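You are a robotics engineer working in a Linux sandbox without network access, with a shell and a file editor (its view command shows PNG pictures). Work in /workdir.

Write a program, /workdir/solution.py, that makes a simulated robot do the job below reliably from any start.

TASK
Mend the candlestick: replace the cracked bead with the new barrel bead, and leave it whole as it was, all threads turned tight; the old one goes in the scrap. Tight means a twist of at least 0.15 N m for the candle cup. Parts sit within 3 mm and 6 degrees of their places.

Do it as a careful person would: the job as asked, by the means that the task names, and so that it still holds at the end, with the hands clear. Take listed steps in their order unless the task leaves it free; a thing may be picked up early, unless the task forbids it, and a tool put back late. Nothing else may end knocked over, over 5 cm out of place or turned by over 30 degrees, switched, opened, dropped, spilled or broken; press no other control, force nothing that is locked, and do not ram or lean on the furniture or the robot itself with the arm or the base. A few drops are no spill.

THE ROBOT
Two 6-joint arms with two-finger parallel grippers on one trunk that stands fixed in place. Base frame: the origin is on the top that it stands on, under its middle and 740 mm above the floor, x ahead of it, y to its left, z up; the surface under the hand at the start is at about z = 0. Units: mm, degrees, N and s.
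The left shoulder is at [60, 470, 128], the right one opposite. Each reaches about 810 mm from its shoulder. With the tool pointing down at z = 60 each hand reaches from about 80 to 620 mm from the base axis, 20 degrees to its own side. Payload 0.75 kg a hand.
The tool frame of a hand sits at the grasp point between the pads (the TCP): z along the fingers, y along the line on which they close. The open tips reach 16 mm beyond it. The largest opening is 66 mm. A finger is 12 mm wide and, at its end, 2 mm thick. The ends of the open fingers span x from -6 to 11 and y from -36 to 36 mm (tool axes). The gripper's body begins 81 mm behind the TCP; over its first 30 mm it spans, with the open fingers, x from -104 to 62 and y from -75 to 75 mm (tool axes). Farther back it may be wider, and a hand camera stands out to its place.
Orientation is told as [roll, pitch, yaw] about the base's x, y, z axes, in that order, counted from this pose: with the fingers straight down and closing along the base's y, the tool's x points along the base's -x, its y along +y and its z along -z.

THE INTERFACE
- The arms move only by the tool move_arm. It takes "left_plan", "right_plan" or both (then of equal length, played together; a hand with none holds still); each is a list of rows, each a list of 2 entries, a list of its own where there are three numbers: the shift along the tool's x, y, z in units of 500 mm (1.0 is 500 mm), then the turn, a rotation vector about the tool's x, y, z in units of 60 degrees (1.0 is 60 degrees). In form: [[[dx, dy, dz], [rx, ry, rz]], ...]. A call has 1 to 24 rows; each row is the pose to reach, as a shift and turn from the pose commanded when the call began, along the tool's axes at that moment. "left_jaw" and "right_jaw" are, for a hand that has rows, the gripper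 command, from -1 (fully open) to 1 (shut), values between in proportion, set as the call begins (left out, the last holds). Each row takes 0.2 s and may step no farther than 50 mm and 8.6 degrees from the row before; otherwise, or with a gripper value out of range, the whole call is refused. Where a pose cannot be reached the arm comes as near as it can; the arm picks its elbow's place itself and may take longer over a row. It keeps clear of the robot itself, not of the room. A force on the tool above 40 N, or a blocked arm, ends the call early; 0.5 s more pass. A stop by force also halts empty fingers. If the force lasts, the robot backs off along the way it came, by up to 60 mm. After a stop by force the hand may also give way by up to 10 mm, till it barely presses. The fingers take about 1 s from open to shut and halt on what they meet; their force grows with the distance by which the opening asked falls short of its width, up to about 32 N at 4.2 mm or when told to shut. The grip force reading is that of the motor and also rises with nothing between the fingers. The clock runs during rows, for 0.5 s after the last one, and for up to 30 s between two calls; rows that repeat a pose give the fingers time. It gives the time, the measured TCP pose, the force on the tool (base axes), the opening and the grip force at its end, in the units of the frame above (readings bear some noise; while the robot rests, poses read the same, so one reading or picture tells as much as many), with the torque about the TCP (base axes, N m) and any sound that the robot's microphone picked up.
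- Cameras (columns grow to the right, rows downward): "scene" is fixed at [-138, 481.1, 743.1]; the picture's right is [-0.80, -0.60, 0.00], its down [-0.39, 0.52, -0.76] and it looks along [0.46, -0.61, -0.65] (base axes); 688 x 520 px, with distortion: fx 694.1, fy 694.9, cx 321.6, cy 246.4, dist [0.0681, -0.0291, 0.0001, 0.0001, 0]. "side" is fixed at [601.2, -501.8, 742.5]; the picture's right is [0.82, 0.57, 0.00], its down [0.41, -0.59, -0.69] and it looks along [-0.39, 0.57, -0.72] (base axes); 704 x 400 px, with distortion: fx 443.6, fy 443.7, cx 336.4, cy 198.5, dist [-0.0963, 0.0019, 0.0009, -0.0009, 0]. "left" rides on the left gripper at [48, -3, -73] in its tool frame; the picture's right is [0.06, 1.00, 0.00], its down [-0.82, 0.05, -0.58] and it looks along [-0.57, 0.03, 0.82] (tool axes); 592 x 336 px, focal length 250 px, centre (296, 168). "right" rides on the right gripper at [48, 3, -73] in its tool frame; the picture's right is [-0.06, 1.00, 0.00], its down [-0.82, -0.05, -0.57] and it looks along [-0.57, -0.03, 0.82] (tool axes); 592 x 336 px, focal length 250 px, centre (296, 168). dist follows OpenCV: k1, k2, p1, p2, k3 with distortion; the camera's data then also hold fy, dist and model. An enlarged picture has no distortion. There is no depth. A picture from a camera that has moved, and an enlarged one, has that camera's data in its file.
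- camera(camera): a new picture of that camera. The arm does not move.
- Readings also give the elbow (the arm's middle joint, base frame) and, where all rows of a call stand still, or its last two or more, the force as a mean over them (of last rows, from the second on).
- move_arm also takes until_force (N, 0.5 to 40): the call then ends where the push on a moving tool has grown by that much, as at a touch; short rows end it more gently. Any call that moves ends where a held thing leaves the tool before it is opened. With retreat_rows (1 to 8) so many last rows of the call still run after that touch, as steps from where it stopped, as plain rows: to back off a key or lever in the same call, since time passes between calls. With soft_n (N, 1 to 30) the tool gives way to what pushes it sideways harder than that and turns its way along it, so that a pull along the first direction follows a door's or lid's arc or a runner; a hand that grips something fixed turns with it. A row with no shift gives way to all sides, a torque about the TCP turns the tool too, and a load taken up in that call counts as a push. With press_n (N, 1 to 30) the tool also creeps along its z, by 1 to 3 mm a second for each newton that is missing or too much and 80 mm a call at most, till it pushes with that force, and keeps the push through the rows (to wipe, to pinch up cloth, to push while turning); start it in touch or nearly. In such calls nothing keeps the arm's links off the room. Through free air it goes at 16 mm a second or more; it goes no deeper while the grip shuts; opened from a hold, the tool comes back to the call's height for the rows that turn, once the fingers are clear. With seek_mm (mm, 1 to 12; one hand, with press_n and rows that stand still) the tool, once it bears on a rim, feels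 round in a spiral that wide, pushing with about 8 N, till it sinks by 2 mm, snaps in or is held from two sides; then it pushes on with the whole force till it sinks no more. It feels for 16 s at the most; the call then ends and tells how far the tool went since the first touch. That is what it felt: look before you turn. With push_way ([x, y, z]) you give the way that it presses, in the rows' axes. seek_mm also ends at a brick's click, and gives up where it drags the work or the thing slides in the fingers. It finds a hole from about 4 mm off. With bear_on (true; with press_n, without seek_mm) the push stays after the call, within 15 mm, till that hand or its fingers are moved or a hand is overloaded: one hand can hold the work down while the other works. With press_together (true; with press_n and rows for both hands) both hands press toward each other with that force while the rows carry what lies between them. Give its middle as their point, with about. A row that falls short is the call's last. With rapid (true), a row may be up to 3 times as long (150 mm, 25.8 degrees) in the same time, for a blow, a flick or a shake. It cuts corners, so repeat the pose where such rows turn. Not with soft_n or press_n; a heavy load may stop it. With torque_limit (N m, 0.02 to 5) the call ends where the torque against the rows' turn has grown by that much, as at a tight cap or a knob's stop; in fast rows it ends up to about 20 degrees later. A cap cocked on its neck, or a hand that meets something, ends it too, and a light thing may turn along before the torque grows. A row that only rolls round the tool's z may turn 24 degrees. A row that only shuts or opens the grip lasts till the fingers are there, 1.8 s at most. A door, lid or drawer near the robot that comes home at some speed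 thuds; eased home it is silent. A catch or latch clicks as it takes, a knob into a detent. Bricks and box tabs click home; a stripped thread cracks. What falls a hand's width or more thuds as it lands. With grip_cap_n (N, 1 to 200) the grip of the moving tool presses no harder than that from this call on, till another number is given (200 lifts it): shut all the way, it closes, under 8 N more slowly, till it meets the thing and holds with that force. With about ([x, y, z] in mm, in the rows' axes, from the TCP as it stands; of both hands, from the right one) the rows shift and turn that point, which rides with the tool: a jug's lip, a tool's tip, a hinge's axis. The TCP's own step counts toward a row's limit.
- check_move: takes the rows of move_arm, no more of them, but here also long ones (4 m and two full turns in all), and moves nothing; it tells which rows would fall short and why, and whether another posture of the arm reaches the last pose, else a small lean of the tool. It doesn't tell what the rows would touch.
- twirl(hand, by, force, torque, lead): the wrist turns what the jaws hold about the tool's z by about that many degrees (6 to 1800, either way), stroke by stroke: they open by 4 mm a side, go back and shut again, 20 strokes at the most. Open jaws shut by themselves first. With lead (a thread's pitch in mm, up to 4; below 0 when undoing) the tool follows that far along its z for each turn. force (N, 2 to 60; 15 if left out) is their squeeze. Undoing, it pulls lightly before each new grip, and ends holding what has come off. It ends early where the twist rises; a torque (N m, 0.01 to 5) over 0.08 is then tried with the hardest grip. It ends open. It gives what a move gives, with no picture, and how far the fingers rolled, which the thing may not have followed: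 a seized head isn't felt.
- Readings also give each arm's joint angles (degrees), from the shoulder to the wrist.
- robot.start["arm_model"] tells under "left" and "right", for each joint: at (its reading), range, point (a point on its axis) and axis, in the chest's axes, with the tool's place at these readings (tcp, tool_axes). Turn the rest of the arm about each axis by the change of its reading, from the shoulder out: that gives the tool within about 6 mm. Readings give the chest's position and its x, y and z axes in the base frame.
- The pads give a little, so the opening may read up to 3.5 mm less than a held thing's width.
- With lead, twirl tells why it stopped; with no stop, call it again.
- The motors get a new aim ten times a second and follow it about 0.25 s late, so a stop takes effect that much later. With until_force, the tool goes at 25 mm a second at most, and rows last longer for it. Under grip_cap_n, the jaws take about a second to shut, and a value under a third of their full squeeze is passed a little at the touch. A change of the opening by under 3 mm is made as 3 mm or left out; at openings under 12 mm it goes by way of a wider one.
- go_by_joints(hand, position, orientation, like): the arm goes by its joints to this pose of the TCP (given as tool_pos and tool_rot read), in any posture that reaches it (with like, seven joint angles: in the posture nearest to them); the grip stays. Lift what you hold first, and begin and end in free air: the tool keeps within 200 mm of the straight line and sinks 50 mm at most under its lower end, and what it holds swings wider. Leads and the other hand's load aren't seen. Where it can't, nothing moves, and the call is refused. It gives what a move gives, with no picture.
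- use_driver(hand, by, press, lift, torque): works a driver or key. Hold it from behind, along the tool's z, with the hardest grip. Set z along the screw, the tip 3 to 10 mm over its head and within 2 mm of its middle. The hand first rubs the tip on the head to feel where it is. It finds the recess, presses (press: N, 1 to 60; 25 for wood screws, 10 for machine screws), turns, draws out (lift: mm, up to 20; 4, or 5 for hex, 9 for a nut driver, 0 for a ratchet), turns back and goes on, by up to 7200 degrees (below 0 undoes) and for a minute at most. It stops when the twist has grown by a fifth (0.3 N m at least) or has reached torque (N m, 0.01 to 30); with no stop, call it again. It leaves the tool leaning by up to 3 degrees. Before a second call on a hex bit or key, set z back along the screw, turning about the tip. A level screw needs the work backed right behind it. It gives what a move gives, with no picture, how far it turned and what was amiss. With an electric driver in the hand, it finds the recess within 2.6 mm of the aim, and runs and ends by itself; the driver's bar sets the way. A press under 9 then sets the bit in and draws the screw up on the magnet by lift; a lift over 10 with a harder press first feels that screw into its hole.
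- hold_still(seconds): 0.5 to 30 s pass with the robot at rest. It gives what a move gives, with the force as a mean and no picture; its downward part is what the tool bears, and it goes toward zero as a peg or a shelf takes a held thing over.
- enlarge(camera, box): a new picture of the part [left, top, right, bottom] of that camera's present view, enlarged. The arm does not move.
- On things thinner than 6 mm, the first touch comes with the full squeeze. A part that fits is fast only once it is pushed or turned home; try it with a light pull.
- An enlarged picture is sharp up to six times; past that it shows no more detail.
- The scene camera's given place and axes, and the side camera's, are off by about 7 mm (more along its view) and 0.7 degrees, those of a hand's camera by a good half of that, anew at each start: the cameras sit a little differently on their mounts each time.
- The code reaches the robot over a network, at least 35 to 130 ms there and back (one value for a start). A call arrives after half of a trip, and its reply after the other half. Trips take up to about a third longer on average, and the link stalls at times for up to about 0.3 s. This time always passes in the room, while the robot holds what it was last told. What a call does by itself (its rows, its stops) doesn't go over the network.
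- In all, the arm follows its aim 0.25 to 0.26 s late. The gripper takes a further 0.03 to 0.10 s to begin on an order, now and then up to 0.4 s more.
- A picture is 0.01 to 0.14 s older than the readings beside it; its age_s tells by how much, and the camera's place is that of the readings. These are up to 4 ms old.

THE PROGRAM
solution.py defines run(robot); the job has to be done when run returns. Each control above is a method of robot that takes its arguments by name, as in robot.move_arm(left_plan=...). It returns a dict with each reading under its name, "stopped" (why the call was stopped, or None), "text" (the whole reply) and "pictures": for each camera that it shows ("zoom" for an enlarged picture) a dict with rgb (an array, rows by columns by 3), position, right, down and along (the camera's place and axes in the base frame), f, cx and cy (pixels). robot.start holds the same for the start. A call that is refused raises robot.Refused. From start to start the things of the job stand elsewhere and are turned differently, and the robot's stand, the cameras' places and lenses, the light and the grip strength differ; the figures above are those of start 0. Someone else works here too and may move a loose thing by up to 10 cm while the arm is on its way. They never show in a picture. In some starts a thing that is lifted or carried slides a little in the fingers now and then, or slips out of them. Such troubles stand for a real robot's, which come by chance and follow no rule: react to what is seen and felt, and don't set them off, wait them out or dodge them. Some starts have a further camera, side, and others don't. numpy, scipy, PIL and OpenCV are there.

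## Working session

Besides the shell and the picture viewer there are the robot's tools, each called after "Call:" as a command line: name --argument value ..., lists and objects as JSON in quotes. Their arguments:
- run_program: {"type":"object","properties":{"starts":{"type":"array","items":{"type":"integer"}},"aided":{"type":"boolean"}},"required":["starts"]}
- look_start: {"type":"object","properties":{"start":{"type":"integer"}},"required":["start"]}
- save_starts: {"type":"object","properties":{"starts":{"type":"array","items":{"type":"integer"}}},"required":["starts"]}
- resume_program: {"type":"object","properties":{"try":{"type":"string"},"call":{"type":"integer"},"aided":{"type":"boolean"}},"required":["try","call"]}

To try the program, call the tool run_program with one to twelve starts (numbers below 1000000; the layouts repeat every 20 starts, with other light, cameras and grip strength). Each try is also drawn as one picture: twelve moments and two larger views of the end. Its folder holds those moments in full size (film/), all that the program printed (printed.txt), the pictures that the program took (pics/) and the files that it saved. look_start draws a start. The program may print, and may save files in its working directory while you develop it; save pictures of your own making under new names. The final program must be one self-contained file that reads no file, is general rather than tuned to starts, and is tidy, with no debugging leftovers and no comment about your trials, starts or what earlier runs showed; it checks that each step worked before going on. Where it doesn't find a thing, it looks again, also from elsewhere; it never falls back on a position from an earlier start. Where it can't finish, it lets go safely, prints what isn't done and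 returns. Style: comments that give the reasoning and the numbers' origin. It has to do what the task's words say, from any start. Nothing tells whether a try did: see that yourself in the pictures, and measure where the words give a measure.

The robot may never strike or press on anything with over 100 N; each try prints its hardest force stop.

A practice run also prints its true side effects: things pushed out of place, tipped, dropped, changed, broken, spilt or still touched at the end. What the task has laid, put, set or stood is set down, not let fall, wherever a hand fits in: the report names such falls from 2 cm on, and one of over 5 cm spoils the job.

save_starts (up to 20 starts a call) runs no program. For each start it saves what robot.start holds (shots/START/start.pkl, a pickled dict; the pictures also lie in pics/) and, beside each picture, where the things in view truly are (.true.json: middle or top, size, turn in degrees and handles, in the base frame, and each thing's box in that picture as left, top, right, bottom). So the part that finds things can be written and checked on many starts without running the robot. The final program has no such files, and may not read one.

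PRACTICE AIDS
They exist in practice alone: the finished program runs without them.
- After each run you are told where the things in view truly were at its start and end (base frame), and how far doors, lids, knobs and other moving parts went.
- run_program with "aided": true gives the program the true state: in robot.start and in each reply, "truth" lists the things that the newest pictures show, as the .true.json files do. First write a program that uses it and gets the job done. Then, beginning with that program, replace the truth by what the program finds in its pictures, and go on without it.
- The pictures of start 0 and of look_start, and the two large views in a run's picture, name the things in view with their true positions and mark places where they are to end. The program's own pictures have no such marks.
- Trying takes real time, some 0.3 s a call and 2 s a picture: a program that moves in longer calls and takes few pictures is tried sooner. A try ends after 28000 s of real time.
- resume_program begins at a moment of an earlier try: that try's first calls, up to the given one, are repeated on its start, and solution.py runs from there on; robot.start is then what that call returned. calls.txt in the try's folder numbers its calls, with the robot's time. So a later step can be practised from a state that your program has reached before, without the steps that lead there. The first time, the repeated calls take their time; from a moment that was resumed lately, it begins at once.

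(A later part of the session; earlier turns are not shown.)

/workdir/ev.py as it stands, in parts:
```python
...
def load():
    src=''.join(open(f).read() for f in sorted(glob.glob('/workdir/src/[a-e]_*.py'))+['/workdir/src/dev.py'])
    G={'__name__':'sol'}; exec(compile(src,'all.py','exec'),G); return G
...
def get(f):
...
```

```bash
cd /workdir && sed -n 1,420p src/e_job.py
```

```text
# ---------------------------------------------------------------- the job

THREAD_LENGTH = 4.0    # the cup rises by this much, 1 mm a turn, before it comes free
STROKE = 160.0         # the wrist rolls this far either way; its stops are at 175 degrees
TIGHT = 0.25           # N m: the 0.15 asked for, and over twice the torque reading's scatter of 0.04
EASY_REACH = 486.0     # farther from the shoulder, a hand can't stand straight over the cup


class Job(Bench):

    def __init__(self, robot):
        super().__init__(robot)
        self.surveyed, self.screwed_on, self.home = False, True, None

    # -- planning

    def grip_pose(self, part, base, azimuth, lean):
        tool = hand_axes(azimuth, lean)
        return base + part.grip_height * UP - tool @ part.grip_point, tool

    def pose_for(self, arm, part, base, azimuth):
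        """The hand's pose at which the part that it holds stands upright at a place."""
        tcp, tool = arm.pose()
        turn = turn_between(part.axis(), UP)
        turn = rotation(UP * DEG * (azimuth - heading(np.cross(turn @ tool[:, 1], UP)))) @ turn
        return base + turn @ (tcp - part.at()), turn @ tool

    def approach(self, arm, part, base, lean, on_rod=False):
        """The azimuth from which a hand can take or leave a part at a place; None if there is none."""
        obstacles = self.obstacles(arm, [part, arm.other] + [self.stick] * on_rod)
        bearing, best = heading(base - arm.shoulder), (4, None)
        for turn in (0, 20, -20, 40, -40, 60, -60, 90, -90):
            tcp, tool = (self.pose_for(arm, part, base, bearing + turn) if part.holder is arm
                         else self.grip_pose(part, base, bearing + turn, lean))
            if on_rod and hand_distance((self.stick.at(ROD_TOP) - tcp) @ tool, part.width) < 7:
                continue
            above = (ROD_TOP + 20 - base[2] if on_rod else 35) * UP
            back = part.hover * tool[:, 2]
            gaps = []
            for point in (tcp + above, tcp, tcp - back):
                q = arm.posture(point, tool)
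                gaps.append(-1 if q is None else self.clearance(arm, q, obstacles, part.width + 20, at_work=True))
                if gaps[-1] <= best[0]:
                    break
            best = max(best, (min(gaps), bearing + turn), key=lambda option: option[0])
            if best[0] > 11:
                break
        return best[1]

    def free_spots(self, body, gap):
        """Places on the board or the bare table where a body would stand this far from all else."""
        bare = self.bare > 0.5
        for other in self.bodies():
            bare |= norm((PLAN - other.at())[..., :2]) < other.radius + 25
        spots = PLAN[::3, ::3].reshape(-1, 3).copy()
        room = cv2.distanceTransform(bare.astype(np.uint8), cv2.DIST_L2, 3)[::3, ::3].ravel() * CELL
        on_board = self.board.beyond(spots) < -body.radius - 14
        free = on_board | ((self.board.beyond(spots) > body.radius + 14) & (room > body.radius + 8))
        free &= (self.tray.beyond(spots) > body.radius + gap) & (spots[:, 0] > 150) & (spots[:, 0] < self.free_to - 50)
        for other in self.bodies():
            if other is not body and other.holder is None:
                free &= norm((spots - other.at())[:, :2]) > body.radius + other.radius + gap * (2 if other is self.stick else 1)
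        spots[on_board, 2] = BOARD_TOP
        return spots[free]

    def spot_for(self, part, hands):
        """The handiest free place that each of some (arm, lean) can work at."""
        spots = self.free_spots(part, 36)
        cost = sum((norm((spots - arm.shoulder)[:, :2]) - 400) ** 2 for arm, _ in hands) / 100
        cost += 0.3 * norm(spots - self.stick.at()) - 150 * (spots[:, 2] > 0) * (len(hands) == 1)
        for spot in spots[np.argsort(cost)[:160:2]]:
            if all(self.approach(arm, part, spot, lean) is not None for arm, lean in hands):
                return spot
        return None

    def plan(self, part, goal):
        """The arm, its lean and the place for a part's next trip. Only the right arm works at the rod."""
        on_rod = part.holder is self.stick
        if part.holder in self.arms:
            takers = [(part.holder, None)]
        else:
            takers = [(arm, lean) for arm in ([self.right] if on_rod else [self.right, self.left]) for lean in part.leans
                      if self.approach(arm, part, part.at(), lean, on_rod) is not None]
        for arm, lean in takers:
            if goal is self.board:
                place = self.spot_for(part, [(arm, lean)])
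            else:
                place = self.stick.at(part.seat) if goal is self.stick else self.tray.middle + TRAY_FLOOR * UP
                if (goal is self.stick and arm is self.left) or self.approach(arm, part, place, lean, goal is self.stick) is None:
                    continue
            if place is not None:
                return arm, lean, (None if goal is self.stick else place)
        # No hand reaches both ends, so the part is passed on by way of the table.
        for arm, lean in takers:
            for hands in ([(arm, lean), (arm.other, part.leans[0])], [(arm, lean), (arm.other, part.leans[-1])]):
                place = self.spot_for(part, hands)
                if place is not None:
                    return arm, lean, place
        raise Trouble('no hand can bring the %s to the %s' % (part.name, goal.name))

    # -- handling

    def look_at_rod(self, parts):
        """Measures the stick and some parts from two sides; one side will do if the other fails."""
        self.stick.unsettle([0.4, 0.4, 0])
        return self.look([self.stick] + parts, self.arms) or self.look([self.stick] + parts, [self.right])

    def holds(self, arm, part):
        """The opening tells whether shut jaws have a part; the pads give up to 3.5 mm."""
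        return arm.jaw == 1 and part.width - 7 < arm.opening < part.width + 2

    def shut_on(self, arm, part):
        arm.set_jaws(0)
        if not self.holds(arm, part):
            raise Setback('the jaws did not close on the %s' % part.name)

    def take_hold(self, arm, part):
        self.shut_on(arm, part)
        part.hand_over(arm)
        self.belief.reset(part.slots[4:5], 0, [0.2])      # the jaws centre it between them
        part.unsettle([0.3, 0, 0.3], 1)

    def hover_over(self, arm, part, lean):
        """Looks at a part from just behind the grip, again if it was well off. Gives the hand's azimuth."""
        on_rod = part.holder is self.stick
        for _ in range(4):
            expected = part.at()
            azimuth = self.approach(arm, part, expected, lean, on_rod)
            if azimuth is None:
                raise Setback('the %s is out of reach' % part.name)
            tcp, tool = self.grip_pose(part, expected, azimuth, lean)
            arm.open_to(part.width + 20)
            self.travel(arm, self.posture(arm, tcp - part.hover * tool[:, 2], tool))
            part.unsettle([0.5, 0.5, 0.2 * on_rod])
            if on_rod:
                self.stick.unsettle([0.5, 0.5, 0])
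            if not self.look([self.stick, part] if on_rod else [part], [arm]):
                part.known = on_rod
                raise Setback('the %s is not where it was' % part.name)
            if norm(part.at() - expected) < 7:
                break
        return azimuth

    def reach_for(self, arm, part, lean):
        """Brings the open jaws round a part."""
        azimuth = self.hover_over(arm, part, lean)
        tcp, tool = self.grip_pose(part, part.at(), azimuth, lean)
        arm.settle(tcp - 9 * tool[:, 2], tool, 1.6)
        arm.settle(tcp, tool, 1.3)
        note('reached', part.name, arm.pose()[0] - tcp)

    def lift(self, arm, part):
        """Raises a part straight up until it is seen to be clear of the rod, or of the table."""
        on_rod = self.offset_on_rod(part)[0] < 10
        base = self.stick.at(ROD_TOP + 20) if on_rod else part.at() * [1, 1, 0] + 38 * UP
        azimuth = heading(np.cross(arm.pose()[1][:, 1], UP))
        for _ in range(3):
            arm.glide(*self.pose_for(arm, part, base, azimuth), step=8, free=False)
            self.check_held(arm, part)
            if part.at()[2] > base[2] - 7:
                return
        raise Setback('the %s does not come up' % part.name)

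    def let_go(self, arm, part, holder):
        """Opens the jaws and draws the hand back along its fingers."""
        arm.set_jaws(part.width + 16)
        part.hand_over(holder)
        part.unsettle(0.7, 1)
        if holder is None:
            part.stand_at(self.ground(part.at()))
        if part is not self.cup or holder is None:
            arm.shift(-HOVER * arm.pose()[1][:, 2], step=8)

    def check_held(self, arm, part):
        """Measures a part in the hand, since it may have slid."""
        part.unsettle([1, 0.05, 1], 1)
        if not (self.holds(arm, part) and self.look([part], [arm])):
            raise Setback('the %s is not seen in the hand' % part.name)
        note('held', part.name, self.belief.x[part.slots[3:]] - part.grip_point, angle(part.axis(), -arm.pose()[1][:, 2]))

    def set_down(self, arm, part, place):
        azimuth = self.approach(arm, part, place, None)
        if azimuth is None:
            raise Setback('no room to set the %s down' % part.name)
        self.travel(arm, self.posture(arm, *self.pose_for(arm, part, place + 32 * UP, azimuth)))
        self.check_held(arm, part)
        arm.glide(*self.pose_for(arm, part, place + 6 * UP, azimuth))
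        # Aiming a little too deep makes sure that it touches; the soft arm then presses with 1 or 2 N.
        arm.glide(*self.pose_for(arm, part, place - 1.5 * UP, azimuth), step=3, free=False)
        note('down', part.name, part.at() - place)
        self.let_go(arm, part, None)
        part.known = self.look([part], [arm])
        if not part.known:
            raise Setback('the %s does not stand where it was set' % part.name)

    def posture(self, arm, tcp, tool):
        q = arm.posture(tcp, tool)
        if q is None:
            raise Setback('the %s arm cannot reach that far' % arm.name)
        return q

    def offset_on_rod(self, part):
        """How far a part's bore is off the rod, and its height on the stick."""
        offset = part.at() - self.stick.at()
        return norm(offset[:2]), offset[2]

    def put_on_rod(self, arm, part):
        seat = part.seat + THREAD_LENGTH * (part is self.cup)
        azimuth = self.approach(arm, part, self.stick.at(seat), None, on_rod=True)
        if azimuth is None:
            raise Setback('the rod is out of reach')

        def pose(height):
            return self.pose_for(arm, part, self.stick.at(height), azimuth)

        self.travel(arm, self.posture(arm, *pose(ROD_TOP + 20)))
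        entry = max(seat - 1.5, ROD_TOP - 9)
        for _ in range(5):
            part.unsettle([1, 0.05, 1], 1)
            if not self.look_at_rod([part]):
                raise Setback('the %s and the rod are not both seen' % part.name)
            # The bores' chamfers catch the rod's tip from about 2.5 mm off.
            arm.settle(*pose(ROD_TOP + 5), 0.8, tries=4)
            note('aimed', part.name, part.at() - self.stick.at())
            arm.glide(*pose(entry), step=3, free=False)
            part.unsettle([0.7, 0.05, 1], 1)
            seen = self.look_at_rod([part])
            off, height = self.offset_on_rod(part)
            note('entered', part.name, seen, part.at() - self.stick.at(), angle(part.axis(), UP))
            if seen and off < 3 and height < max(seat + 1.8, entry + 4):
                break
            arm.shift((ROD_TOP + 20 - height) * UP, step=6)
        else:
            raise Setback('the %s would not go on the rod' % part.name)
        if entry > seat:
            if entry > seat + 12:
                arm.glide(*pose(seat + 6), step=7, free=False)
            arm.glide(*pose(seat - 1.5), step=3, free=False)
        note('seated', part.name, part.at() - self.stick.at(seat))
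        self.let_go(arm, part, self.stick)
        part.put(self.stick.at(seat), [1, 1, 1.2], 1, holder=self.stick)
        seen = self.look_at_rod([part])
        off, height = self.offset_on_rod(part)
        note('left', part.name, seen, part.at() - self.stick.at(seat))
        if not seen or off > 3 or abs(height - seat) > 2:
            raise Setback('the %s does not sit on its seat' % part.name)

    def carry(self, part, goal):
        """One trip of a part: to its goal, or to where the other hand can take it."""
        arm, lean, place = self.plan(part, goal)
        note('plan', part.name, arm.name, lean, place)
        for point in [part.at()] * (part.holder is None) + [place] * (place is not None):
            self.make_room(arm, point)
        if part.holder is not arm:
            self.reach_for(arm, part, lean)
            self.take_hold(arm, part)
            self.lift(arm, part)
        if place is None:
            self.watch_rod()
            self.put_on_rod(arm, part)
        else:
            self.set_down(arm, part, place)

    # -- the thread

    def grip_cup(self, roll, press):
        """Rolls the open hand to the start of a stroke, centres it over the stick, and grips the cup."""
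        arm, cup = self.right, self.cup
        arm.set_jaws(cup.width + 14)
        arm.roll_to(roll)
        self.stick.unsettle([0.5, 0.5, 0])
        if not (self.look([self.stick], [self.left]) or self.look([self.stick], self.fixed)):
            raise Setback('the candlestick is not where it was')
        tcp, tool = self.stick.at(cup.seat + THREAD_LENGTH / 2 + cup.grip_height), arm.pose()[1]
        note('stroke', self.stick.at(), arm.pose()[0] - tcp, angle(tool[:, 2], -UP))
        if norm((arm.pose()[0] - tcp) * [1, 1, 0.35]) > 1.4 or angle(tool[:, 2], -UP) > 1:
            arm.settle(tcp, turn_between(tool[:, 2], -UP) @ tool, 1.1)
        arm.relax()
        self.shut_on(arm, cup)
        arm.press_down(press)

    def release_cup(self):
        arm = self.right
        arm.relax()
        arm.set_jaws(self.cup.width + 16)
        arm.roll_to(0)

    def cup_height(self):
        """Measures the cup's height on the stick from just above it."""
        self.cup.unsettle([0.3, 0.3, 3], 0.5)
        self.hover_over(self.right, self.cup, 0)
        note('cup height', self.offset_on_rod(self.cup)[1])
        return self.offset_on_rod(self.cup)[1]

    def unscrew(self):
        """Turns the cup until two more strokes raise it no further; on its thread they raise it by 1.8 mm."""
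        self.watch_rod()
        before = self.cup_height()
        for strokes in (5, 2, 2, 2, 2):
            self.reach_for(self.right, self.cup, 0)
            for stroke in range(strokes):
                # While the cup is still tight, pressing keeps the foot from turning along.
                self.grip_cup(STROKE, 6 if stroke == 0 and before < self.cup.seat + 1.5 else 1)
                self.right.roll_to(-STROKE)
            self.release_cup()
            height = self.cup_height()
            if height > self.cup.seat + THREAD_LENGTH / 2 and height - before < 0.9:
                self.screwed_on = False
                return
            before = height
        raise Setback('the cup does not come loose')

    def screw_tight(self):
        """Screws the cup down in whole strokes, and at the seat in small steps until the twist is there."""
        arm, running, twists = self.right, [], []
        self.watch_rod()
        self.reach_for(arm, self.cup, 0)
        self.grip_cup(-STROKE, 2.5)
        for _ in range(40):
            if arm.q[5] > (STROKE - 9) * DEG:
                self.grip_cup(-STROKE, 6 if twists else 2.5)
            # What the wrist reads while the cup still runs freely is its own friction.
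            friction = np.median(running[:3] or [0.12])
            if twists:
                arm.roll_to(arm.command[5] / DEG + 8, step=3)
            elif arm.roll_to(STROKE, torque_limit=0.12) and arm.twist() < friction + 0.15:
                running.append(arm.twist())
                note('running', running[-1])
                continue
            else:
                arm.press_down(6)
            twists.append(arm.twist() - friction)
            note('twist', arm.q[5] / DEG, twists[-1])
            if len(twists) > 3 and np.mean(twists[-3:]) > TIGHT:
                break
            if len(twists) > 3 and np.mean(twists[-3:]) < 0.05:
                twists = []
        else:
            raise Setback('the cup does not get tight')
        self.release_cup()
        if self.cup_height() > self.cup.seat + 1.6:
            raise Setback('the cup is tight but not down on the pan')
        self.screwed_on = True

    # -- the whole stick

    def move_stick(self, place):
        """Carries the stick by its tight cup, just clear of the table."""
        arm, cup, stick = self.right, self.cup, self.stick
        self.rest(self.left)
        far = max(place, stick.at(), key=lambda point: norm(point - arm.shoulder))
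        lean = next((lean for lean in (12, 20, 27, 34, 40) if self.approach(arm, cup, far + cup.seat * UP, lean, True) is not None), None)
        if lean is None:
            raise Trouble('the candlestick is out of reach')
        cup.grip_point[0] = PAD_MIDDLE
        self.reach_for(arm, cup, lean)
        cup.grip_point[0] = 0
        self.shut_on(arm, cup)
        stick.hand_over(arm)
        tcp, tool = arm.pose()
        shift = place - stick.at()
        for point in (tcp + 20 * UP, tcp + shift + 20 * UP, tcp + shift + 6 * UP, tcp + shift - UP):
            arm.glide(point, tool, step=6, free=False)
            note('carry', arm.pose()[0] - point, arm.reply['right_contact_force'])
        arm.set_jaws(cup.width + 20)
        stick.hand_over(None)
        stick.unsettle([3, 3, 0])
        stick.stand_at(self.ground(stick.at()))
        arm.shift(-HOVER * tool[:, 2])
        if not self.look([stick], [arm]):
            raise Setback('the candlestick does not stand where it was set')

    def draw_stick_near(self):
        stick, shoulder = self.stick, self.right.shoulder
        if self.home is None:
            self.home = stick.at()
        spots = self.free_spots(stick, 20)
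        spots = spots[norm((spots - shoulder)[:, :2]) < EASY_REACH - 20]
        obstacles = self.obstacles(self.right, [stick, self.left])[:, :2]
        for spot in spots[np.argsort(norm(spots - stick.at()))]:
            if norm(np.linspace(stick.at(), spot, 12)[1:, None, :2] - obstacles).min() > stick.radius + 4:
                return self.move_stick(spot)
        raise Trouble('there is no room to draw the candlestick nearer')

    # -- setbacks

    def back_off(self, arm):
        """Gets a hand out from among things: straight up if it has a part, else open and back along its fingers."""
        for part in self.riders(arm):
            if self.holds(arm, part):
                return self.lift(arm, part)
            part.known, part.holder = False, None
        arm.set_jaws(min(FULL_OPENING, max(arm.opening, 52)) if arm.jaw == 1 else (1 - arm.jaw) * FULL_OPENING / 2)
        if self.clearance(arm, arm.q, self.obstacles(arm), arm.opening) < 15:
            arm.shift(-25 * arm.pose()[1][:, 2])

    def take_stock(self):
        """Gets the hands clear and finds out afresh where everything is."""
        for arm in self.arms:
            self.back_off(arm)
        for arm in self.arms:
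            if not self.riders(arm):
                self.rest(arm)
        cameras = self.fixed + [arm for arm in self.arms if not self.riders(arm)]
        if not self.look([self.stick], cameras):
            self.find(self.stick)
        for part in self.parts:
            if not part.known:
                self.find_lost(part)

    def find_lost(self, part):
        """A part that slips over the rod mostly slides back to its seat; else it is sought on the table."""
        if all(other.seat < part.seat for other in self.riders(self.stick)):
            self.watch_rod()
            seat = part.seat + THREAD_LENGTH * (part is self.cup)
            part.put(self.stick.at(seat), [1, 1, 1.2], 1, holder=self.stick)
            if self.fit(self.close_ups([self.stick], self.fixed + [self.left]), [self.stick, part], least=0.45):
                return
```

```bash
cd /workdir && sed -n 420,450p src/e_job.py && cat src/dev.py && cat lg.sh sc.sh
```

```text
                return
            part.known, part.holder = False, None
        self.find(part)

    # -- the order of work

    def scrapped(self):
        return self.old_bead.holder is None and self.tray.beyond(self.old_bead.at(15)) < -10

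    def next_step(self):
        """What is to be done next follows from how things stand, so the job can go on after any setback."""
        if not self.surveyed:
            return 'look over the table', self.survey
        if self.old_bead.holder is self.stick:
            if self.screwed_on and norm((self.stick.at() - self.right.shoulder)[:2]) > EASY_REACH:
                return 'draw the candlestick nearer', self.draw_stick_near
            if self.screwed_on:
                return 'unscrew the candle cup', self.unscrew
            for part in [self.cup] + self.upper_parts:
                if part.holder is not None:
                    return 'take off the ' + part.name, lambda: self.carry(part, self.board)
        if not self.scrapped():
            return 'put the cracked bead in the scrap', lambda: self.carry(self.old_bead, self.tray)
        for part in [self.new_bead] + self.upper_parts[::-1] + [self.cup]:
            if part.holder is not self.stick:
                return 'put on the ' + part.name, lambda: self.carry(part, self.stick)
        if not self.screwed_on:
            return 'screw the candle cup tight', self.screw_tight
        if self.home is not None and norm(self.stick.at() - self.home) > 5:
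            return 'put the candlestick back', lambda: self.move_stick(self.home)
        return None, None


# ======== development only
import os, time, pickle, sys, traceback
np.set_printoptions(precision=1,suppress=True,linewidth=220,floatmode='fixed')
DEV=dict(n=0,verbose=1,t=0,calls=0,truth=None)
def _save(view,tag,marks):
    im=np.clip(view.rgb[:,:,::-1],0,255).astype(np.uint8).copy()
    for uv,c in marks:
        for q in uv: cv2.circle(im,(int(q[0]),int(q[1])),0,c,-1)
    DEV['n']+=1; os.makedirs('dbg',exist_ok=True); cv2.putText(im,tag,(3,im.shape[0]-5),0,.45,(0,255,255),1)
    cv2.imwrite('dbg/%03d.jpg'%DEV['n'],im,[1,90]); return DEV['n']
def log(*a):
    with open('log.txt','a') as f: print('[%d %.0f]'%(DEV['calls'],DEV['t']),*[('%.2f'%x if isinstance(x,float) else x) for x in a],file=f)
TN={'candlestick':'candlestick foot','candle cup':'candle cup','drip pan':'drip pan','purple bead':'purple cone bead','orange bead':'orange ball bead','spacer':'brass spacer','cracked bead':'cracked bead','new bead':'barrel bead'}
def terr(b):
    c=[t for t in DEV['truth'] or [] if t['name']==TN.get(b.name) and 'centre' in t]
    if not c: return ''
    m=b.at(b.height/2); t=min(c,key=lambda t:norm(m-t['centre']))
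    return ' e%s t%d'%(np.round(m-t['centre']).astype(int),t['tilt'])
def note(kind,*a):
    if kind=='fit':
        views,wanted,bodies,arms,good,met,sur=a; ns=[]
        sh=' '.join('%d/%d'%tuple(m) for m in met.values())
        for v in views:
            v.refresh(); ns.append(_save(v,'%s %s %s %.0f %s'%(v.camera.name,'+'.join(b.name for b in wanted),sh,sur,good),[(v.pixel(p),(255,0,255)) for _,_,p,_ in outlines(v,bodies,arms)]))
        log('  fit',ns,''.join(v.camera.name[0] for v in views),'ok' if good else 'BAD',sh,'s%.0f'%sur,'; '.join('%s %s %.1f%s'%(b.name[-5:],b.at(),angle(b.axis(),UP),terr(b)) for b in wanted))
    elif kind=='fingers':
        v,good,share,sur=a; tcp,tool=v.camera.pose(); v.refresh()
        n=_save(v,'fingers',[(v.pixel(tcp+finger_outline(v,v.camera.opening)[0]@tool.T),(255,0,255))])
        x=v.camera.belief.x[v.camera.mount]; log('  fingers',n,v.camera.name,good,'%.2f %.0f'%(share,sur),x[:3]/DEG,x[3:])
    elif kind=='move':
        arm,r=a; h=arm.name; DEV['t']=r['t']; p,R=arm.pose()
        log('    mv',h[0],p,'lean %.1f'%angle(R[:,2],-UP),'F',r[h+'_contact_force'],'Tz',r[h+'_ft_torque'][2],'w',r[h+'_grip_width'],'lag',(arm.q-arm.command)/DEG,extra(r) or '')
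    elif kind=='reread':
        arm,q=a; d=arm.chain(q)[0]-arm.chain(arm.q)[0]; log('    rr',arm.name[0],d)
    else: log(kind,*a)
def extra(r):
    return [l for l in r['text'].split('\n') if not l.startswith(('t:','left_','right_','chest','left joints allow','right joints allow'))]
class Counted:
    def __init__(s,r): s._r=r
    def __getstate__(s): return {}
    def __getattr__(s,k):
        if k.startswith('_'): raise AttributeError(k)
        f=getattr(s._r,k)
        if k in ('start','Refused'): return f
        def g(**o):
            DEV['calls']+=1
            try: r=f(**o)
            except s._r.Refused as e: log('REFUSED',k,e); raise
            if k=='move_arm' and DEV.get('spy'): g2=s.camera(camera=DEV['spy'])
            if r.get('truth') and k!='move_arm':
                DEV['truth']=r['truth']
                if DEV.get('show'): log('      truth',[(t['name'][-9:],*t['centre'],t['yaw']) for t in r['truth'] if 'centre' in t and any(n in t['name'] for n in DEV['show'])])
            return r
        return g
class _P(pickle.Pickler):
    def persistent_id(s,o): return o.__name__ if isinstance(o,type) and globals().get(o.__name__) is o else None
class _U(pickle.Unpickler):
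    def persistent_load(s,n): return globals()[n]
_fit=Bench.fit
def _dumping_fit(s,views,wanted,**o):
    if DEV.get('fits',1) and 'OFFLINE' not in os.environ:
        os.makedirs('fits',exist_ok=True); fr,s.frames=s.frames,None
        keep=[v.rgb for v in views]; rep=[a.reply for a in s.arms]
        for v in views: v.rgb=np.clip(v.rgb+.5,0,255).astype(np.uint8)
        for a in s.arms: a.reply=None
        _P(open('fits/%03d.pkl'%(DEV['n']+1),'wb')).dump((s,views,wanted,o,DEV['truth']))
        s.frames=fr
        for v,k in zip(views,keep): v.rgb=k
        for a,k in zip(s.arms,rep): a.reply=k
    return _fit(s,views,wanted,**o)
Bench.fit=_dumping_fit
def dump(job,k):
    os.makedirs('ck',exist_ok=True); _P(open('ck/%d.pkl'%DEV['calls'],'wb')).dump((job,k,dict(DEV)))
def run(robot):
    if RESUME:
        job,first,d=_U(open('/workdir/runs/%s/ck/%d.pkl'%RESUME,'rb')).load(); job.robot._r=robot; DEV.update(d); DEV['n']=0
    else: job,first=Job(Counted(robot)),0
    DEV.update(EXTRA)
    if 'exp' in EXTRA:
        try: return globals()[EXTRA['exp']](job)
        except Exception as e: log(traceback.format_exc()); print('FAILED',repr(e)); return
    shaken=first is True; setbacks=0
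    while setbacks<EXTRA.get('setbacks',4):
        name,f=('take stock',job.take_stock) if shaken and job.surveyed else job.next_step()
        if f is None: break
        log('=====',name); dump(job,shaken)
        if name==STOP: return
        try: f(); shaken=False
        except Setback as e:
            log('SETBACK',e); print('setback',int(DEV['t']),name,':',str(e)[:110]); shaken=True; setbacks+=1
        except Exception as e:
            log(traceback.format_exc()); print('FAILED at',name,repr(e)); return
    for arm in job.arms: job.rest(arm)
    print('done',DEV['t'],int(time.process_time()))
#!/bin/bash
# ./lg.sh RUN [pattern to drop]
grep -v "${2:-    rr\|    mv\| route }" /workdir/runs/$1*/log.txt | cut -c1-${W:-170}
#!/bin/bash
# compact: move lines followed by truth
grep -v "    rr\| route " /workdir/runs/$1*/log.txt | sed "s/lag \[[^]]*\]//; s/('andle cup', /cup(/; s/('tick foot', /foot(/; s/\.0,/,/g; s/\.0)/)/g; s/  */ /g" | awk '/ truth /{sub(/.*truth/,""); if($0!=last) printf "%s",$0; last=$0; next}{printf "\n%s",substr($0,1,130)}'
```

```bash
cd /workdir && cat src/b_vision.py src/b_wplan.py
```

```text
# ---------------------------------------------------------------- seeing

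# Each colour's hue and half its width (degrees), and the saturations from which it begins to count
# and counts in full. Glaze pales where it mirrors a lamp; brass must stand out from the cream table.
COLOURS = {'blue': (226, 22, 0.12, 0.42), 'green': (148, 32, 0.15, 0.4), 'orange': (23, 20, 0.2, 0.52),
           'purple': (282, 36, 0.12, 0.36), 'brass': (42, 18, 0.3, 0.46), 'red': (358, 14, 0.34, 0.5)}


def likeness(rgb, colour):
    """From 0 to 1: how well each pixel matches a colour."""
    hue, sat, val = cv2.split(cv2.cvtColor(np.ascontiguousarray(rgb, np.float32) / 255, cv2.COLOR_RGB2HSV))
    middle, width, pale, full = COLOURS[colour]
    return (ramp(np.abs((hue - middle + 180) % 360 - 180), width + 6, width - 2)
            * ramp(sat, pale, full) * ramp(val * sat, 0.04, 0.09))


class FixedCamera:
    """A camera in the room; its given pose is off by about 7 mm and 0.7 degrees."""

    def __init__(self, belief, name):
        self.belief, self.name = belief, name
        self.slots = belief.add([0.7 * DEG] * 3 + [9] * 3)

    def camera_pose(self, view):
        x = self.belief.x[self.slots]
        return view.given_place + x[3:], rotation(x[:3]) @ view.given_axes

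    def camera_twists(self, view):
        return self.belief.spread(self.slots, np.hstack([turns_about(view.place), shifts_along()]))


class View:
    """A picture without distortion, seen from where its camera is believed to be."""

    def __init__(self, picture, camera):
        self.camera, self.rgb = camera, np.asarray(picture['rgb'], np.float32)
        self.given_place = np.array(picture['position'], float)
        self.given_axes = squared_up([picture['right'], picture['down'], picture['along']])
        self.f, self.centre = picture['f'], np.array([picture['cx'], picture['cy']], float)
        self.size = np.array(self.rgb.shape[1::-1])
        if picture.get('dist') is not None:
            ideal = np.array([[self.f, 0, self.centre[0]], [0, self.f, self.centre[1]], [0, 0, 1]])
            lens = ideal.copy()
            lens[1, 1] = picture.get('fy', self.f)
            self.rgb = cv2.undistort(self.rgb, lens, np.array(picture['dist'], float), None, ideal)

    def refresh(self):
        self.place, self.axes = self.camera.camera_pose(self)
        return self

    def depth(self, points):
        return (points - self.place) @ self.axes[:, 2]

    def pixel(self, points):
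        d = (points - self.place) @ self.axes
        return self.centre + self.f * d[..., :2] / np.maximum(d[..., 2:], 1.0)

    def ray(self, pixels):
        uv = (np.asarray(pixels, float) - self.centre) / self.f
        return unit(np.concatenate([uv, np.ones_like(uv[..., :1])], -1) @ self.axes.T)

    def on_level(self, pixels, z):
        ray = self.ray(pixels)
        return self.place + ray * (z - self.place[2]) / np.minimum(ray[..., 2:], -1e-3)

    def shows(self, points, margin=3):
        uv = self.pixel(points)
        return ((uv > margin) & (uv < self.size - margin)).all(-1) & (self.depth(points) > 10)

    def sample(self, pixels, image=None):
        uv = (pixels - 0.5).astype(np.float32)
        return cv2.remap(self.rgb if image is None else image, uv[..., 0], uv[..., 1],
                         cv2.INTER_LINEAR, borderMode=cv2.BORDER_REPLICATE)

    def across(self, points, normals, steps):
        """Colours along each point's normal, smoothed along the outline."""
        line = self.pixel(points)[:, None] + normals[:, None] * steps[:, None]
        tangent = (normals[:, ::-1] * [-1, 1])[:, None]
        return sum(self.sample(line + k * tangent) for k in (-1.5, 0, 1.5)) / 3

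    def pull(self, points, normals):
        """Rows that tell how far (mm) a twist of these points moves them along their normals."""
        lean = -((self.pixel(points) - self.centre) * normals).sum(1) / self.f
        direction = np.c_[normals, lean] @ self.axes.T
        return np.c_[np.cross(points, direction), direction]


SIGHT_LINE = np.r_[np.arange(-20, 30, 2.0), np.arange(30, 220, 5.0)]


def outlines(view, bodies, arms, spacing=5):
    """Yields (body, piece, points, outward normals in the picture) of the outlines in sight."""
    poses = [body.pose() for body in bodies]
    for body, (base, axes) in zip(bodies, poses):
        for piece in body.pieces:
            cloud = base + piece.points @ axes.T
            if view.depth(cloud).min() < 10 or not view.shows(cloud[::7]).any():
                continue
            uv = view.pixel(cloud)
            hull = cv2.convexHull(uv.astype(np.float32), returnPoints=False)[:, 0]
            hull = np.r_[hull, hull[0]]
            sides = np.diff(uv[hull], axis=0)
            run = np.r_[0, np.cumsum(norm(sides) + 1e-9)]
            along = np.arange(0, run[-1], spacing)
            points = np.stack([np.interp(along, run, cloud[hull, k]) for k in range(3)], 1)
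            normals = unit(sides)[np.searchsorted(run, along, 'right') - 1][:, ::-1] * [1, -1]
            normals *= np.sign(((view.pixel(points) - uv.mean(0)) * normals).sum(1))[:, None]
            seen = view.shows(points)
            points, normals = points[seen], normals[seen]
            # A line of sight just outside the outline must not meet a piece in
            # front of it, nor one of the same colour behind it.
            line = ((points + 0.4 * normals @ view.axes[:, :2].T)[:, None]
                    + unit(view.place - points)[:, None] * SIGHT_LINE[:, None])
            seen = np.ones(len(points), bool)
            for other, (other_base, other_axes) in zip(bodies, poses):
                if norm(other_base - base) > 330:
                    continue
                local = (line - other_base) @ other_axes
                for cover in other.pieces:
                    if cover is not piece:
                        hit = cover.contains(local)
                        seen &= ~(hit if cover.colour == piece.colour else hit[:, SIGHT_LINE > -2]).any(1)
            for arm in arms:
                tcp, tool = arm.pose()
                if norm(tcp - base) < 330:
                    solid = hand_distance((line[:, SIGHT_LINE > 0] - tcp) @ tool, arm.opening + 1,
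                                          HAND_BOXES[:0 if arm is view.camera else 3])
                    seen &= solid.min(1) > 0
            if seen.sum() > 2:
                yield body, piece, points[seen], normals[seen]


def find_edges(view, points, normals, colour, reach):
    """Searches along each normal, within a reach in mm, for where a colour ends.

    Gives the distance (px), whether it was found, and whether the robot's own dull black hides the place.
    """
    px = view.f / view.depth(points).mean()
    # Glaze mirrors its surroundings at the very rim, so the colour is judged over 1.5 mm on either side.
    side, reach = int(np.clip(1.5 * px, 3, 10)), int(max(3, reach * px))
    steps = np.arange(-reach - side, reach + side + 1.0)
    rgb = view.across(points, normals, steps)
    contrast = np.pad(norm(rgb[:, 2:] - rgb[:, :-2]), ((0, 0), (1, 1)))
    inside = likeness(rgb, colour) if colour in COLOURS else -np.log(rgb.mean(2) + 8) * 1.5
    total = np.pad(np.cumsum(inside, 1), ((0, 0), (1, 0)))
    i = np.arange(side, len(steps) - side)
    drop = (total[:, i] - total[:, i - side] - total[:, i + side + 1] + total[:, i + 1]) / side
    if colour == 'steel':
        drop = np.ones_like(drop)
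    best = (np.clip(drop, 0, 1) * np.sqrt(contrast[:, i]) * (1 - 0.4 * (steps[i] / reach) ** 2)).argmax(1)
    rows, near = np.arange(len(best)), np.arange(-2, 3)
    weight = contrast[rows[:, None], i[best][:, None] + near] ** 2
    offset = steps[i[best]] + weight @ near / (weight.sum(1) + 1e-6)
    found = (drop[rows, best] > 0.35) & (contrast[rows, i[best]] > 6)
    if colour == 'dark':
        return offset, found, np.zeros_like(found)
    within = rgb[:, :len(steps) // 2 + 1]
    black = ((within.max(2) < 85) & (np.ptp(within, axis=2) < 4 + 0.14 * within.max(2))).mean(1) > 0.6
    return offset, found & ~black, black


def adjust(belief, measure, reaches):
    """Fits the belief to edges, searched over ever shorter reaches (mm).

    measure(reach) gives, for each edge, how it depends on the state, its
    offset and its noise. The covariance after the fit and the surprise (the
    squared step in sigmas) are returned; the caller takes the fit or drops it.
    """
    for reach in reaches:
        rows, offsets, noise = measure(reach)
        moved = belief.x - belief.before
        step = np.zeros(len(belief.x))
        for scale in np.geomspace(reach, reach / 4, 5):
            weight = (1 + ((offsets - rows @ step) / np.maximum(scale, noise)) ** 2) ** -2 / noise ** 2
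            information = belief.information + rows.T @ (rows * weight[:, None])
            step = np.linalg.solve(information, rows.T @ (weight * offsets) - belief.information @ moved)
        belief.x = belief.x + step
    moved = belief.x - belief.before
    return np.linalg.inv(information), moved @ belief.information @ moved


def best_shift(view, body, bodies, reach):
    """The shift in the picture (px) at which a body's colours match best."""
    scale = min(1.0, view.depth(body.at(body.height / 2)) / view.f * 1.2)
    small = cv2.resize(view.rgb, None, fx=scale, fy=scale, interpolation=cv2.INTER_AREA)
    owner = np.zeros(small.shape[:2], np.int32)
    layers = []
    for other in bodies:
        base, axes = other.pose()
        for piece in other.pieces:
            if piece.colour != 'steel':
                far = abs((view.place - base) @ axes[:, 2] - piece.z.mean()) + norm(view.place - base)
                code = list(COLOURS).index(piece.colour) + 1 if body in (other, other.holder) else -1
                layers.append((far, code, view.pixel(base + piece.points @ axes.T)))
    for _, code, uv in sorted(layers, key=lambda layer: -layer[0]):
        cv2.fillConvexPoly(owner, cv2.convexHull(np.round(uv * scale - 0.5).astype(np.int32)), code)
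    pad = int(reach * scale) + 1
    score = np.zeros((2 * pad + 1, 2 * pad + 1), np.float32)
    for code, colour in enumerate(COLOURS, 1):
        mask = (owner == code).astype(np.float32)
        if mask.sum() > 4:
            around = cv2.dilate(mask, np.ones((7, 7))) * (owner == 0)
            image = cv2.copyMakeBorder(likeness(small, colour), pad, pad, pad, pad, cv2.BORDER_CONSTANT)
            score += cv2.matchTemplate(image, (mask - 0.7 * around).astype(np.float32), cv2.TM_CCORR) / np.sqrt(mask.sum())
    steps = np.arange(-pad, pad + 1) / pad
    score *= 1 - 0.08 * np.add.outer(steps ** 2, steps ** 2)
    if score.max() <= 0:
        return np.zeros(2)
    return (np.array(np.unravel_index(score.argmax(), score.shape))[::-1] - pad) / scale


def fit(belief, views, wanted, bodies, arms, least=0.35, surprise_limit=60):
    """Fits the belief to pictures, and keeps the result only if the wanted bodies' outlines were truly met.

    Returns the least share of an outline that was met, or 0.
    """
    belief.before, belief.information = belief.x.copy(), np.linalg.inv(belief.cov)
    cov, doubt = belief.cov, 1.5
    for view in views:
        for body in wanted:
            middle = body.at(body.height / 2)[None].repeat(2, 0)
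            if not view.refresh().shows(middle, -60).all():
                continue
            rows = view.pull(middle, np.eye(2)) @ (body.twists() - view.camera.camera_twists(view))
            spread = rows @ cov @ rows.T
            sigma, px = np.sqrt(np.linalg.eigvalsh(spread)[1]), view.f / max(view.depth(middle[0]), 30)
            doubt = max(doubt, min(2 * sigma, 8))
            if sigma > 2:
                shift = best_shift(view, body, bodies, min(3.5 * sigma + 2, 60) * px) / px
                gain = cov @ rows.T @ np.linalg.inv(spread + np.eye(2))
                belief.x, cov = belief.x + gain @ shift, cov - gain @ rows @ cov
    met = {}

    def measure(reach):
        found = [(np.zeros((0, len(belief.x))), np.zeros(0), np.zeros(0))]
        met.update({body: np.zeros(2) for body in wanted})
        twists = {body: body.twists() for body in bodies}
        for view in views:
            camera = view.refresh().camera.camera_twists(view)
            for body, piece, points, normals in outlines(view, bodies, arms):
                owners = [owner for owner in (body, body.holder) if owner in met]
                # The rod's edge is any edge, so it counts only once the fit is close.
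                if not owners or (piece.colour == 'steel' and reach > 1.6):
                    continue
                px = view.f / view.depth(points)
                offset, good, hidden = find_edges(view, points, normals, piece.colour, reach)
                # Edges of one piece err together, so a long outline counts as about ten.
                noise = np.maximum(0.15, 0.4 / px) * np.sqrt(max(1, good.sum() / 10))
                rows = view.pull(points, normals) @ (twists[body] - camera)
                found.append((rows[good], (offset / px)[good], noise[good]))
                for owner in owners * (piece.colour != 'steel'):
                    met[owner] += (good & (abs(offset + 0.2 * px) < np.maximum(0.8 * px, 1.0))).sum(), (~hidden).sum()
        return [np.concatenate(column) for column in zip(*found)]

    cov, surprise = adjust(belief, measure, np.r_[np.geomspace(doubt + 1.5, 1.5, 3 + int(doubt / 2)), 1.2, 1.2])
    share = min(hits / max(count, 20) for hits, count in met.values())
    good = share > least and surprise < surprise_limit
    note('fit', views, wanted, bodies, arms, good, met, surprise)
    if good:
        belief.cov = (cov + cov.T) / 2
    else:
        belief.x = belief.before
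    return share if good else 0


# The outline of a fingertip as the hand's camera sees it, in tool axes with y
# counted from the pad's face: outer edge, tip and far edge.
FINGER = np.array([(12.6, 7.4, 3), (10, 1.6, 16), (10, 0.25, 16), (0.2, 0.15, 16), (-1.4, 0.75, -1)])


def finger_outline(view, opening):
    """Points (tool axes) on both fingertips' outlines and their outward normals in the picture."""
    tcp, tool = view.camera.pose()
    points, normals = [], []
    for side in (-1, 1):
        corners = (FINGER + [0, opening / 2, 0]) * [1, side, 1]
        uv = view.pixel(tcp + corners @ tool.T)
        for k, count in ((0, 12), (2, 12), (3, 12)):
            t = np.linspace(0.12, 0.88, count)[:, None]
            normal = unit(uv[k + 1] - uv[k])[::-1] * [1, -1]
            points.append(corners[k] * (1 - t) + corners[k + 1] * t)
            normals.append(np.tile(normal * np.sign((uv[k] + uv[k + 1] - uv[0] - uv[-1]) @ normal), (count, 1)))
    return np.vstack(points), np.vstack(normals)


def fit_fingers(belief, view):
    """Finds how a hand's camera sits on its mount from where it sees the open fingertips."""
    arm = view.camera
    belief.before, belief.information = belief.x.copy(), np.linalg.inv(belief.cov)
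    tcp, tool = arm.pose()
    local, normals = finger_outline(view.refresh(), arm.opening)
    steps = np.arange(-16, 16.1, 1.0)
    tries = np.stack(np.meshgrid(steps, steps, steps), -1).reshape(-1, 3)[::2]
    uv = view.pixel(tcp + (local[::2] - tries[:, None]) @ tool.T)
    light = np.log(cv2.GaussianBlur(view.rgb.mean(2), (0, 0), 2) + 8)
    rise = view.sample(uv + 4 * normals[::2], light) - view.sample(uv - 4 * normals[::2], light)
    belief.x[arm.mount[3:]] += tries[np.sqrt(np.clip(rise, 0, 1.5)).sum(1).argmax()]
    met = []

    def measure(reach):
        local, normals = finger_outline(view.refresh(), arm.opening)
        tcp, tool = arm.pose()
        points = tcp + local @ tool.T
        px = view.f / view.depth(points)
        offset, good, _ = find_edges(view, points, normals, 'dark', reach)
        met.append((good & (abs(offset) < 0.3 * px)).mean())
        rows = view.pull(points, normals) @ (arm.twists() - arm.camera_twists(view))
        return rows[good], (offset / px)[good], np.full(good.sum(), 0.5)

    cov, surprise = adjust(belief, measure, (2, 1.5, 1, 1))
    good = met[-1] > 0.55
    note('fingers', view, good, met[-1], surprise)
    if good:
        belief.cov = (cov + cov.T) / 2
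    else:
        belief.x = belief.before
    return good


def blobs(view, colour, z, radius):
    """Places on a level where a patch of a colour, of about this radius, would lie; likeliest first."""
    mask = (likeness(view.rgb, colour) > 0.7).astype(np.uint8)
    mask = cv2.morphologyEx(mask, cv2.MORPH_CLOSE, np.ones((3, 3)))
    found = []
    for contour in cv2.findContours(mask, cv2.RETR_EXTERNAL, cv2.CHAIN_APPROX_SIMPLE)[0]:
        moments = cv2.moments(cv2.convexHull(contour))
        if moments['m00'] > 12:
            place = view.refresh().on_level(np.array([moments['m10'], moments['m01']]) / moments['m00'] + 0.5, z)
            size = moments['m00'] / (np.pi * (radius * view.f / max(view.depth(place), 1)) ** 2)
            if 0.2 < size < 2.5:
                found.append((abs(np.log(size)), place))
    return [place for _, place in sorted(found, key=lambda item: item[0])]


# A plan of the table top in front of the robot, in cells of 4 mm.
CELL = 4.0
PLAN = np.stack(np.meshgrid(np.arange(0, 640, CELL), np.arange(-600, 600, CELL), [0.0], indexing='ij'), -1)[:, :, 0]


def plan_view(view, z):
    """A picture laid out on the plan, as three maps from 0 to 1: bare table, dark board and red."""
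    points = PLAN + z * UP
    seen = view.refresh().shows(points)
    rgb = view.sample(view.pixel(points)) + 4
    # Light and colour cast vary, so all is told against the table, which is pale and fills most of the plan.
    light = rgb.mean(2)
    middle = seen & (abs(PLAN[..., 0] - 280) < 180)
    if middle.sum() < 400:
        return np.zeros((3,) + seen.shape)
    ratio = rgb / np.median(rgb[middle & (light >= np.median(light[middle]))], 0)
    shade = ratio.mean(2)
    tint = (ratio - shade[..., None]) / shade[..., None]
    bare = ramp(shade, 0.62, 0.72) * ramp(norm(tint), 0.14, 0.08)
    dark = ramp(shade, 0.85, 0.75) * ramp(shade, 0.22, 0.3) * ramp(norm(tint), 0.45, 0.35)
    return np.array([bare, dark, likeness(rgb, 'red')]) * seen


class Rectangle:
    """A flat thing on the table: the board or the tray."""

    def __init__(self, name, size, top, shade):
        self.name, self.size, self.top, self.shade = name, np.array(size, float), top, shade
        self.middle = self.axes = None

    def find(self, views):
        """Matches its shape, with bare table around it, to some pictures. Tells whether it was found."""
        maps = np.max([plan_view(view, self.top * 0.6) for view in views], 0)
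        inside, bare = maps[self.shade] * (1 - maps[0]), maps[0]
        reach = int(norm(self.size) / 2 / CELL) + 7
        grid = np.moveaxis(np.mgrid[-reach:reach + 1, -reach:reach + 1], 0, -1) * CELL
        best = 0.62
        for yaw in np.arange(0, 180, 5.0):
            axes = rotation([0, 0, yaw * DEG])
            beyond = (abs(grid @ axes[:2, :2]) - self.size / 2).max(-1)
            body, around = beyond < 0, (beyond > 0) & (beyond < 20)
            score = (cv2.filter2D(inside, -1, body / body.sum() - around / around.sum(), borderType=cv2.BORDER_CONSTANT)
                     + cv2.filter2D(bare, -1, around / around.sum(), borderType=cv2.BORDER_CONSTANT) / 4) / 1.25
            if score.max() > best:
                best, self.middle, self.axes = score.max(), PLAN.reshape(-1, 3)[score.argmax()], axes
        note('rectangle', self.size, self.middle, best)
        return best > 0.62

    def beyond(self, points):
        """How far points lie outside it, in plan; negative inside."""
        return (abs((points - self.middle) @ self.axes[:, :2]) - self.size / 2).max(-1)

    def rim(self):
        t = np.linspace(-0.5, 0.5, 13)
        edges = [np.c_[t, np.full(13, end)][:, ::way] for end in (-0.5, 0.5) for way in (1, -1)]
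        return self.middle + (np.vstack(edges) * self.size) @ self.axes[:, :2].T + self.top * UP
```

View /workdir/start0/pics/000_scene.png

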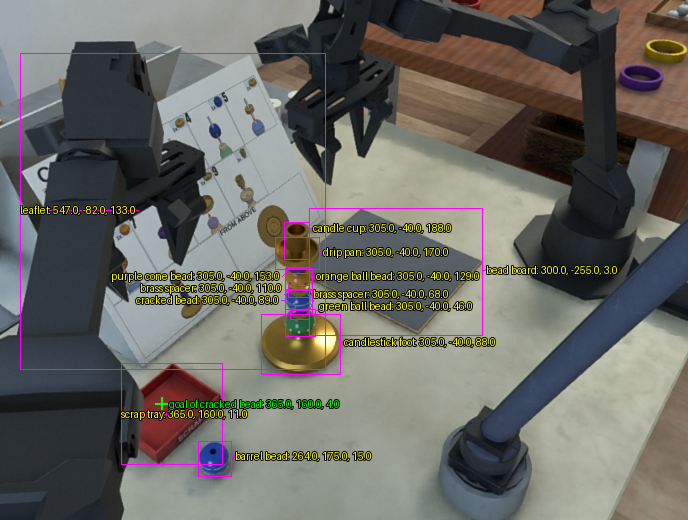

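```bash
cd /workdir && python3 - <<'E'
import json,glob
for s in range(20):
    T={}
    for f in glob.glob('shots/%d/pics/*.true.json'%s)+glob.glob('shots/%d/*.true.json'%s):
        j=json.load(open(f)); j=j if isinstance(j,list) else j.get('things',j)
        for t in j:
            if 'centre' in t: T.setdefault(t['name'],t)
    g=lambda n: [int(v) for v in T[n]['centre'][:2]] if n in T else None
    print(s,len(T),'foot',g('candlestick foot'),'new',g('barrel bead'),'tray',g('scrap tray'),'board',g('bead board'),'leaf',g('leaflet'),T['leaflet'].get('yaw'),'z',T['cracked bead']['centre'][2])
E
cat t1.py | head -40; ls runs | tail -8; df -h /workdir | tail -1
```

```text
0 14 foot [305, -40] new [264, 175] tray [365, 160] board [300, -255] leaf [547, -82] -89.0 z 89.0
1 12 foot [355, 10] new [321, 133] tray [415, 210] board [350, -205] leaf [612, 22] -90.0 z 89.0
from ev import *
globals().update(G)
for run in ('021_start1','021_start0'):
    job,_,d=_U(open('runs/%s/ck/31.pkl'%run,'rb')).load()
    arm,cup=job.right,job.cup; base=job.stick.at(170); b=heading(base-arm.shoulder)
    print(run,norm((base-arm.shoulder)[:2]),b)
    for lean in (0,8,15,22,30,38,45,52,60):
        ok=[]
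        for t in range(-130,131,5):
            tcp,tool=job.grip_pose(cup,base,b+t,lean); q=arm.posture(tcp,tool)
            if q is not None and q[2]>32*DEG: ok.append((t,q/DEG,job.clearance(arm,q,job.obstacles(arm,[cup,job.stick,arm.other]),50,True)))
        print(lean,(ok[0][0],ok[-1][0],len(ok),ok[0][1],ok[len(ok)//2][1],round(min(o[2] for o in ok))) if ok else None)
017_start7
018_start3
019_start4
019_start7
020_start4
021_start0
021_start1
021_start9
/dev/vda        252G  4.0G   78G   5% /Traceback (most recent call last):
  File "<stdin>", line 9, in <module>
KeyError: 'leaflet'
```

```bash
cd /workdir && python3 - <<'E'
import json,glob
names=set()
for s in range(20):
    T={}
    for f in glob.glob('shots/%d/pics/*.true.json'%s)+glob.glob('shots/%d/*.true.json'%s):
        j=json.load(open(f)); j=j if isinstance(j,list) else j.get('things',j)
        for t in j:
            if 'centre' in t: T.setdefault(t['name'],t)
    g=lambda n: [int(v) for v in T[n]['centre'][:2]] if n in T else None
    names|=set(T)
    print(s,len(T),'foot',g('candlestick foot'),'new',g('barrel bead'),'tray',g('scrap tray'),'board',g('bead board'),'leaf',g('leaflet'),'z',T.get('cracked bead',{}).get('centre',[0,0,0])[2])
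print(names)
E
cat ev.py | head -20
```

```text
0 14 foot [305, -40] new [264, 175] tray [365, 160] board [300, -255] leaf [547, -82] z 89.0
1 12 foot [355, 10] new [321, 133] tray [415, 210] board [350, -205] leaf [612, 22] z 89.0
2 13 foot None new [222, -124] tray None board [300, -355] leaf None z 89.0
3 12 foot [355, -90] new [288, -3] tray [393, 49] board [350, -305] leaf [606, -60] z 89.0
4 13 foot [305, -140] new [178, -3] tray None board None leaf None z 89.0
5 13 foot [355, -90] new [278, 110] tray [415, 110] board [350, -305] leaf [601, -39] z 89.0
6 13 foot [355, -90] new [446, -115] tray None board [350, -305] leaf None z 89.0
7 14 foot [355, -140] new [204, 17] tray [415, 60] board [350, -355] leaf [607, -151] z 89.0
8 13 foot [355, -90] new [413, 24] tray None board [350, -305] leaf None z 89.0
9 12 foot [305, -90] new [202, 162] tray [365, 110] board [300, -305] leaf [552, -106] z 89.0
10 13 foot [355, -140] new [222, -88] tray None board None leaf None z 89.0
11 12 foot [355, 10] new [331, 137] tray [190, 149] board [350, -205] leaf [594, 31] z 89.0
12 12 foot [355, -90] new [321, 113] tray [415, 110] board [350, -305] leaf [604, -127] z 89.0
13 13 foot [355, -90] new [264, -100] tray None board None leaf None z 89.0
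14 14 foot [355, 10] new [221, 190] tray [386, 175] board [350, -205] leaf [592, 15] z 89.0
15 14 foot [355, -140] new [219, 74] tray None board None leaf None z 89.0
16 13 foot None new [374, -94] tray None board [300, -355] leaf None z 89.0
17 13 foot [355, -140] new [236, -115] tray None board None leaf None z 89.0
18 12 foot [355, -90] new [276, -23] tray [386, 89] board [350, -305] leaf [613, -41] z 89.0
19 12 foot [305, -40] new [287, 48] tray [240, 195] board [300, -255] leaf [554, -36] z 89.0
{'jewel box lid', 'stone board', 'round stone', 'purple cone bead', 'candle cup', 'oval stone', 'green ball bead', 'cracked bead', 'orange ball bead', 'barrel bead', 'leaflet', 'brass spacer', 'bead board', 'candlestick foot', 'square stone', 'drip pan', 'scrap tray'}
# offline re-fit of dumped fits: python3 ev.py [-o] [-p name] globs...
import sys,os,glob,collections
os.environ['OFFLINE']='1'
import numpy as np
def load():
    src=''.join(open(f).read() for f in sorted(glob.glob('/workdir/src/[a-e]_*.py'))+['/workdir/src/dev.py'])
    G={'__name__':'sol'}; exec(compile(src,'all.py','exec'),G); return G
G=load()
def get(f):
    s,views,wanted,o,truth=G['_U'](open(f,'rb')).load()
    for v in views: v.rgb=v.rgb.astype(np.float32)
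    for b in [s.stick]+s.parts:
        if b is s.stick: shapes=[('foot',0),('rod',0),('green',30),('spacer',62)]
        else: shapes=[({'candle cup':'cup','drip pan':'pan','purple bead':'purple','orange bead':'orange','spacer':'spacer'}.get(b.name,'barrel'),0)]
        b.pieces=[G['Piece'](c,p,h) for sh,h in shapes for c,p in G['SHAPES'][sh]]
    G['DEV']['truth']=truth
    return s,views,wanted,o
def one(f,save=False):
    s,views,wanted,o=get(f); rec={}
    def note(kind,*a):
```

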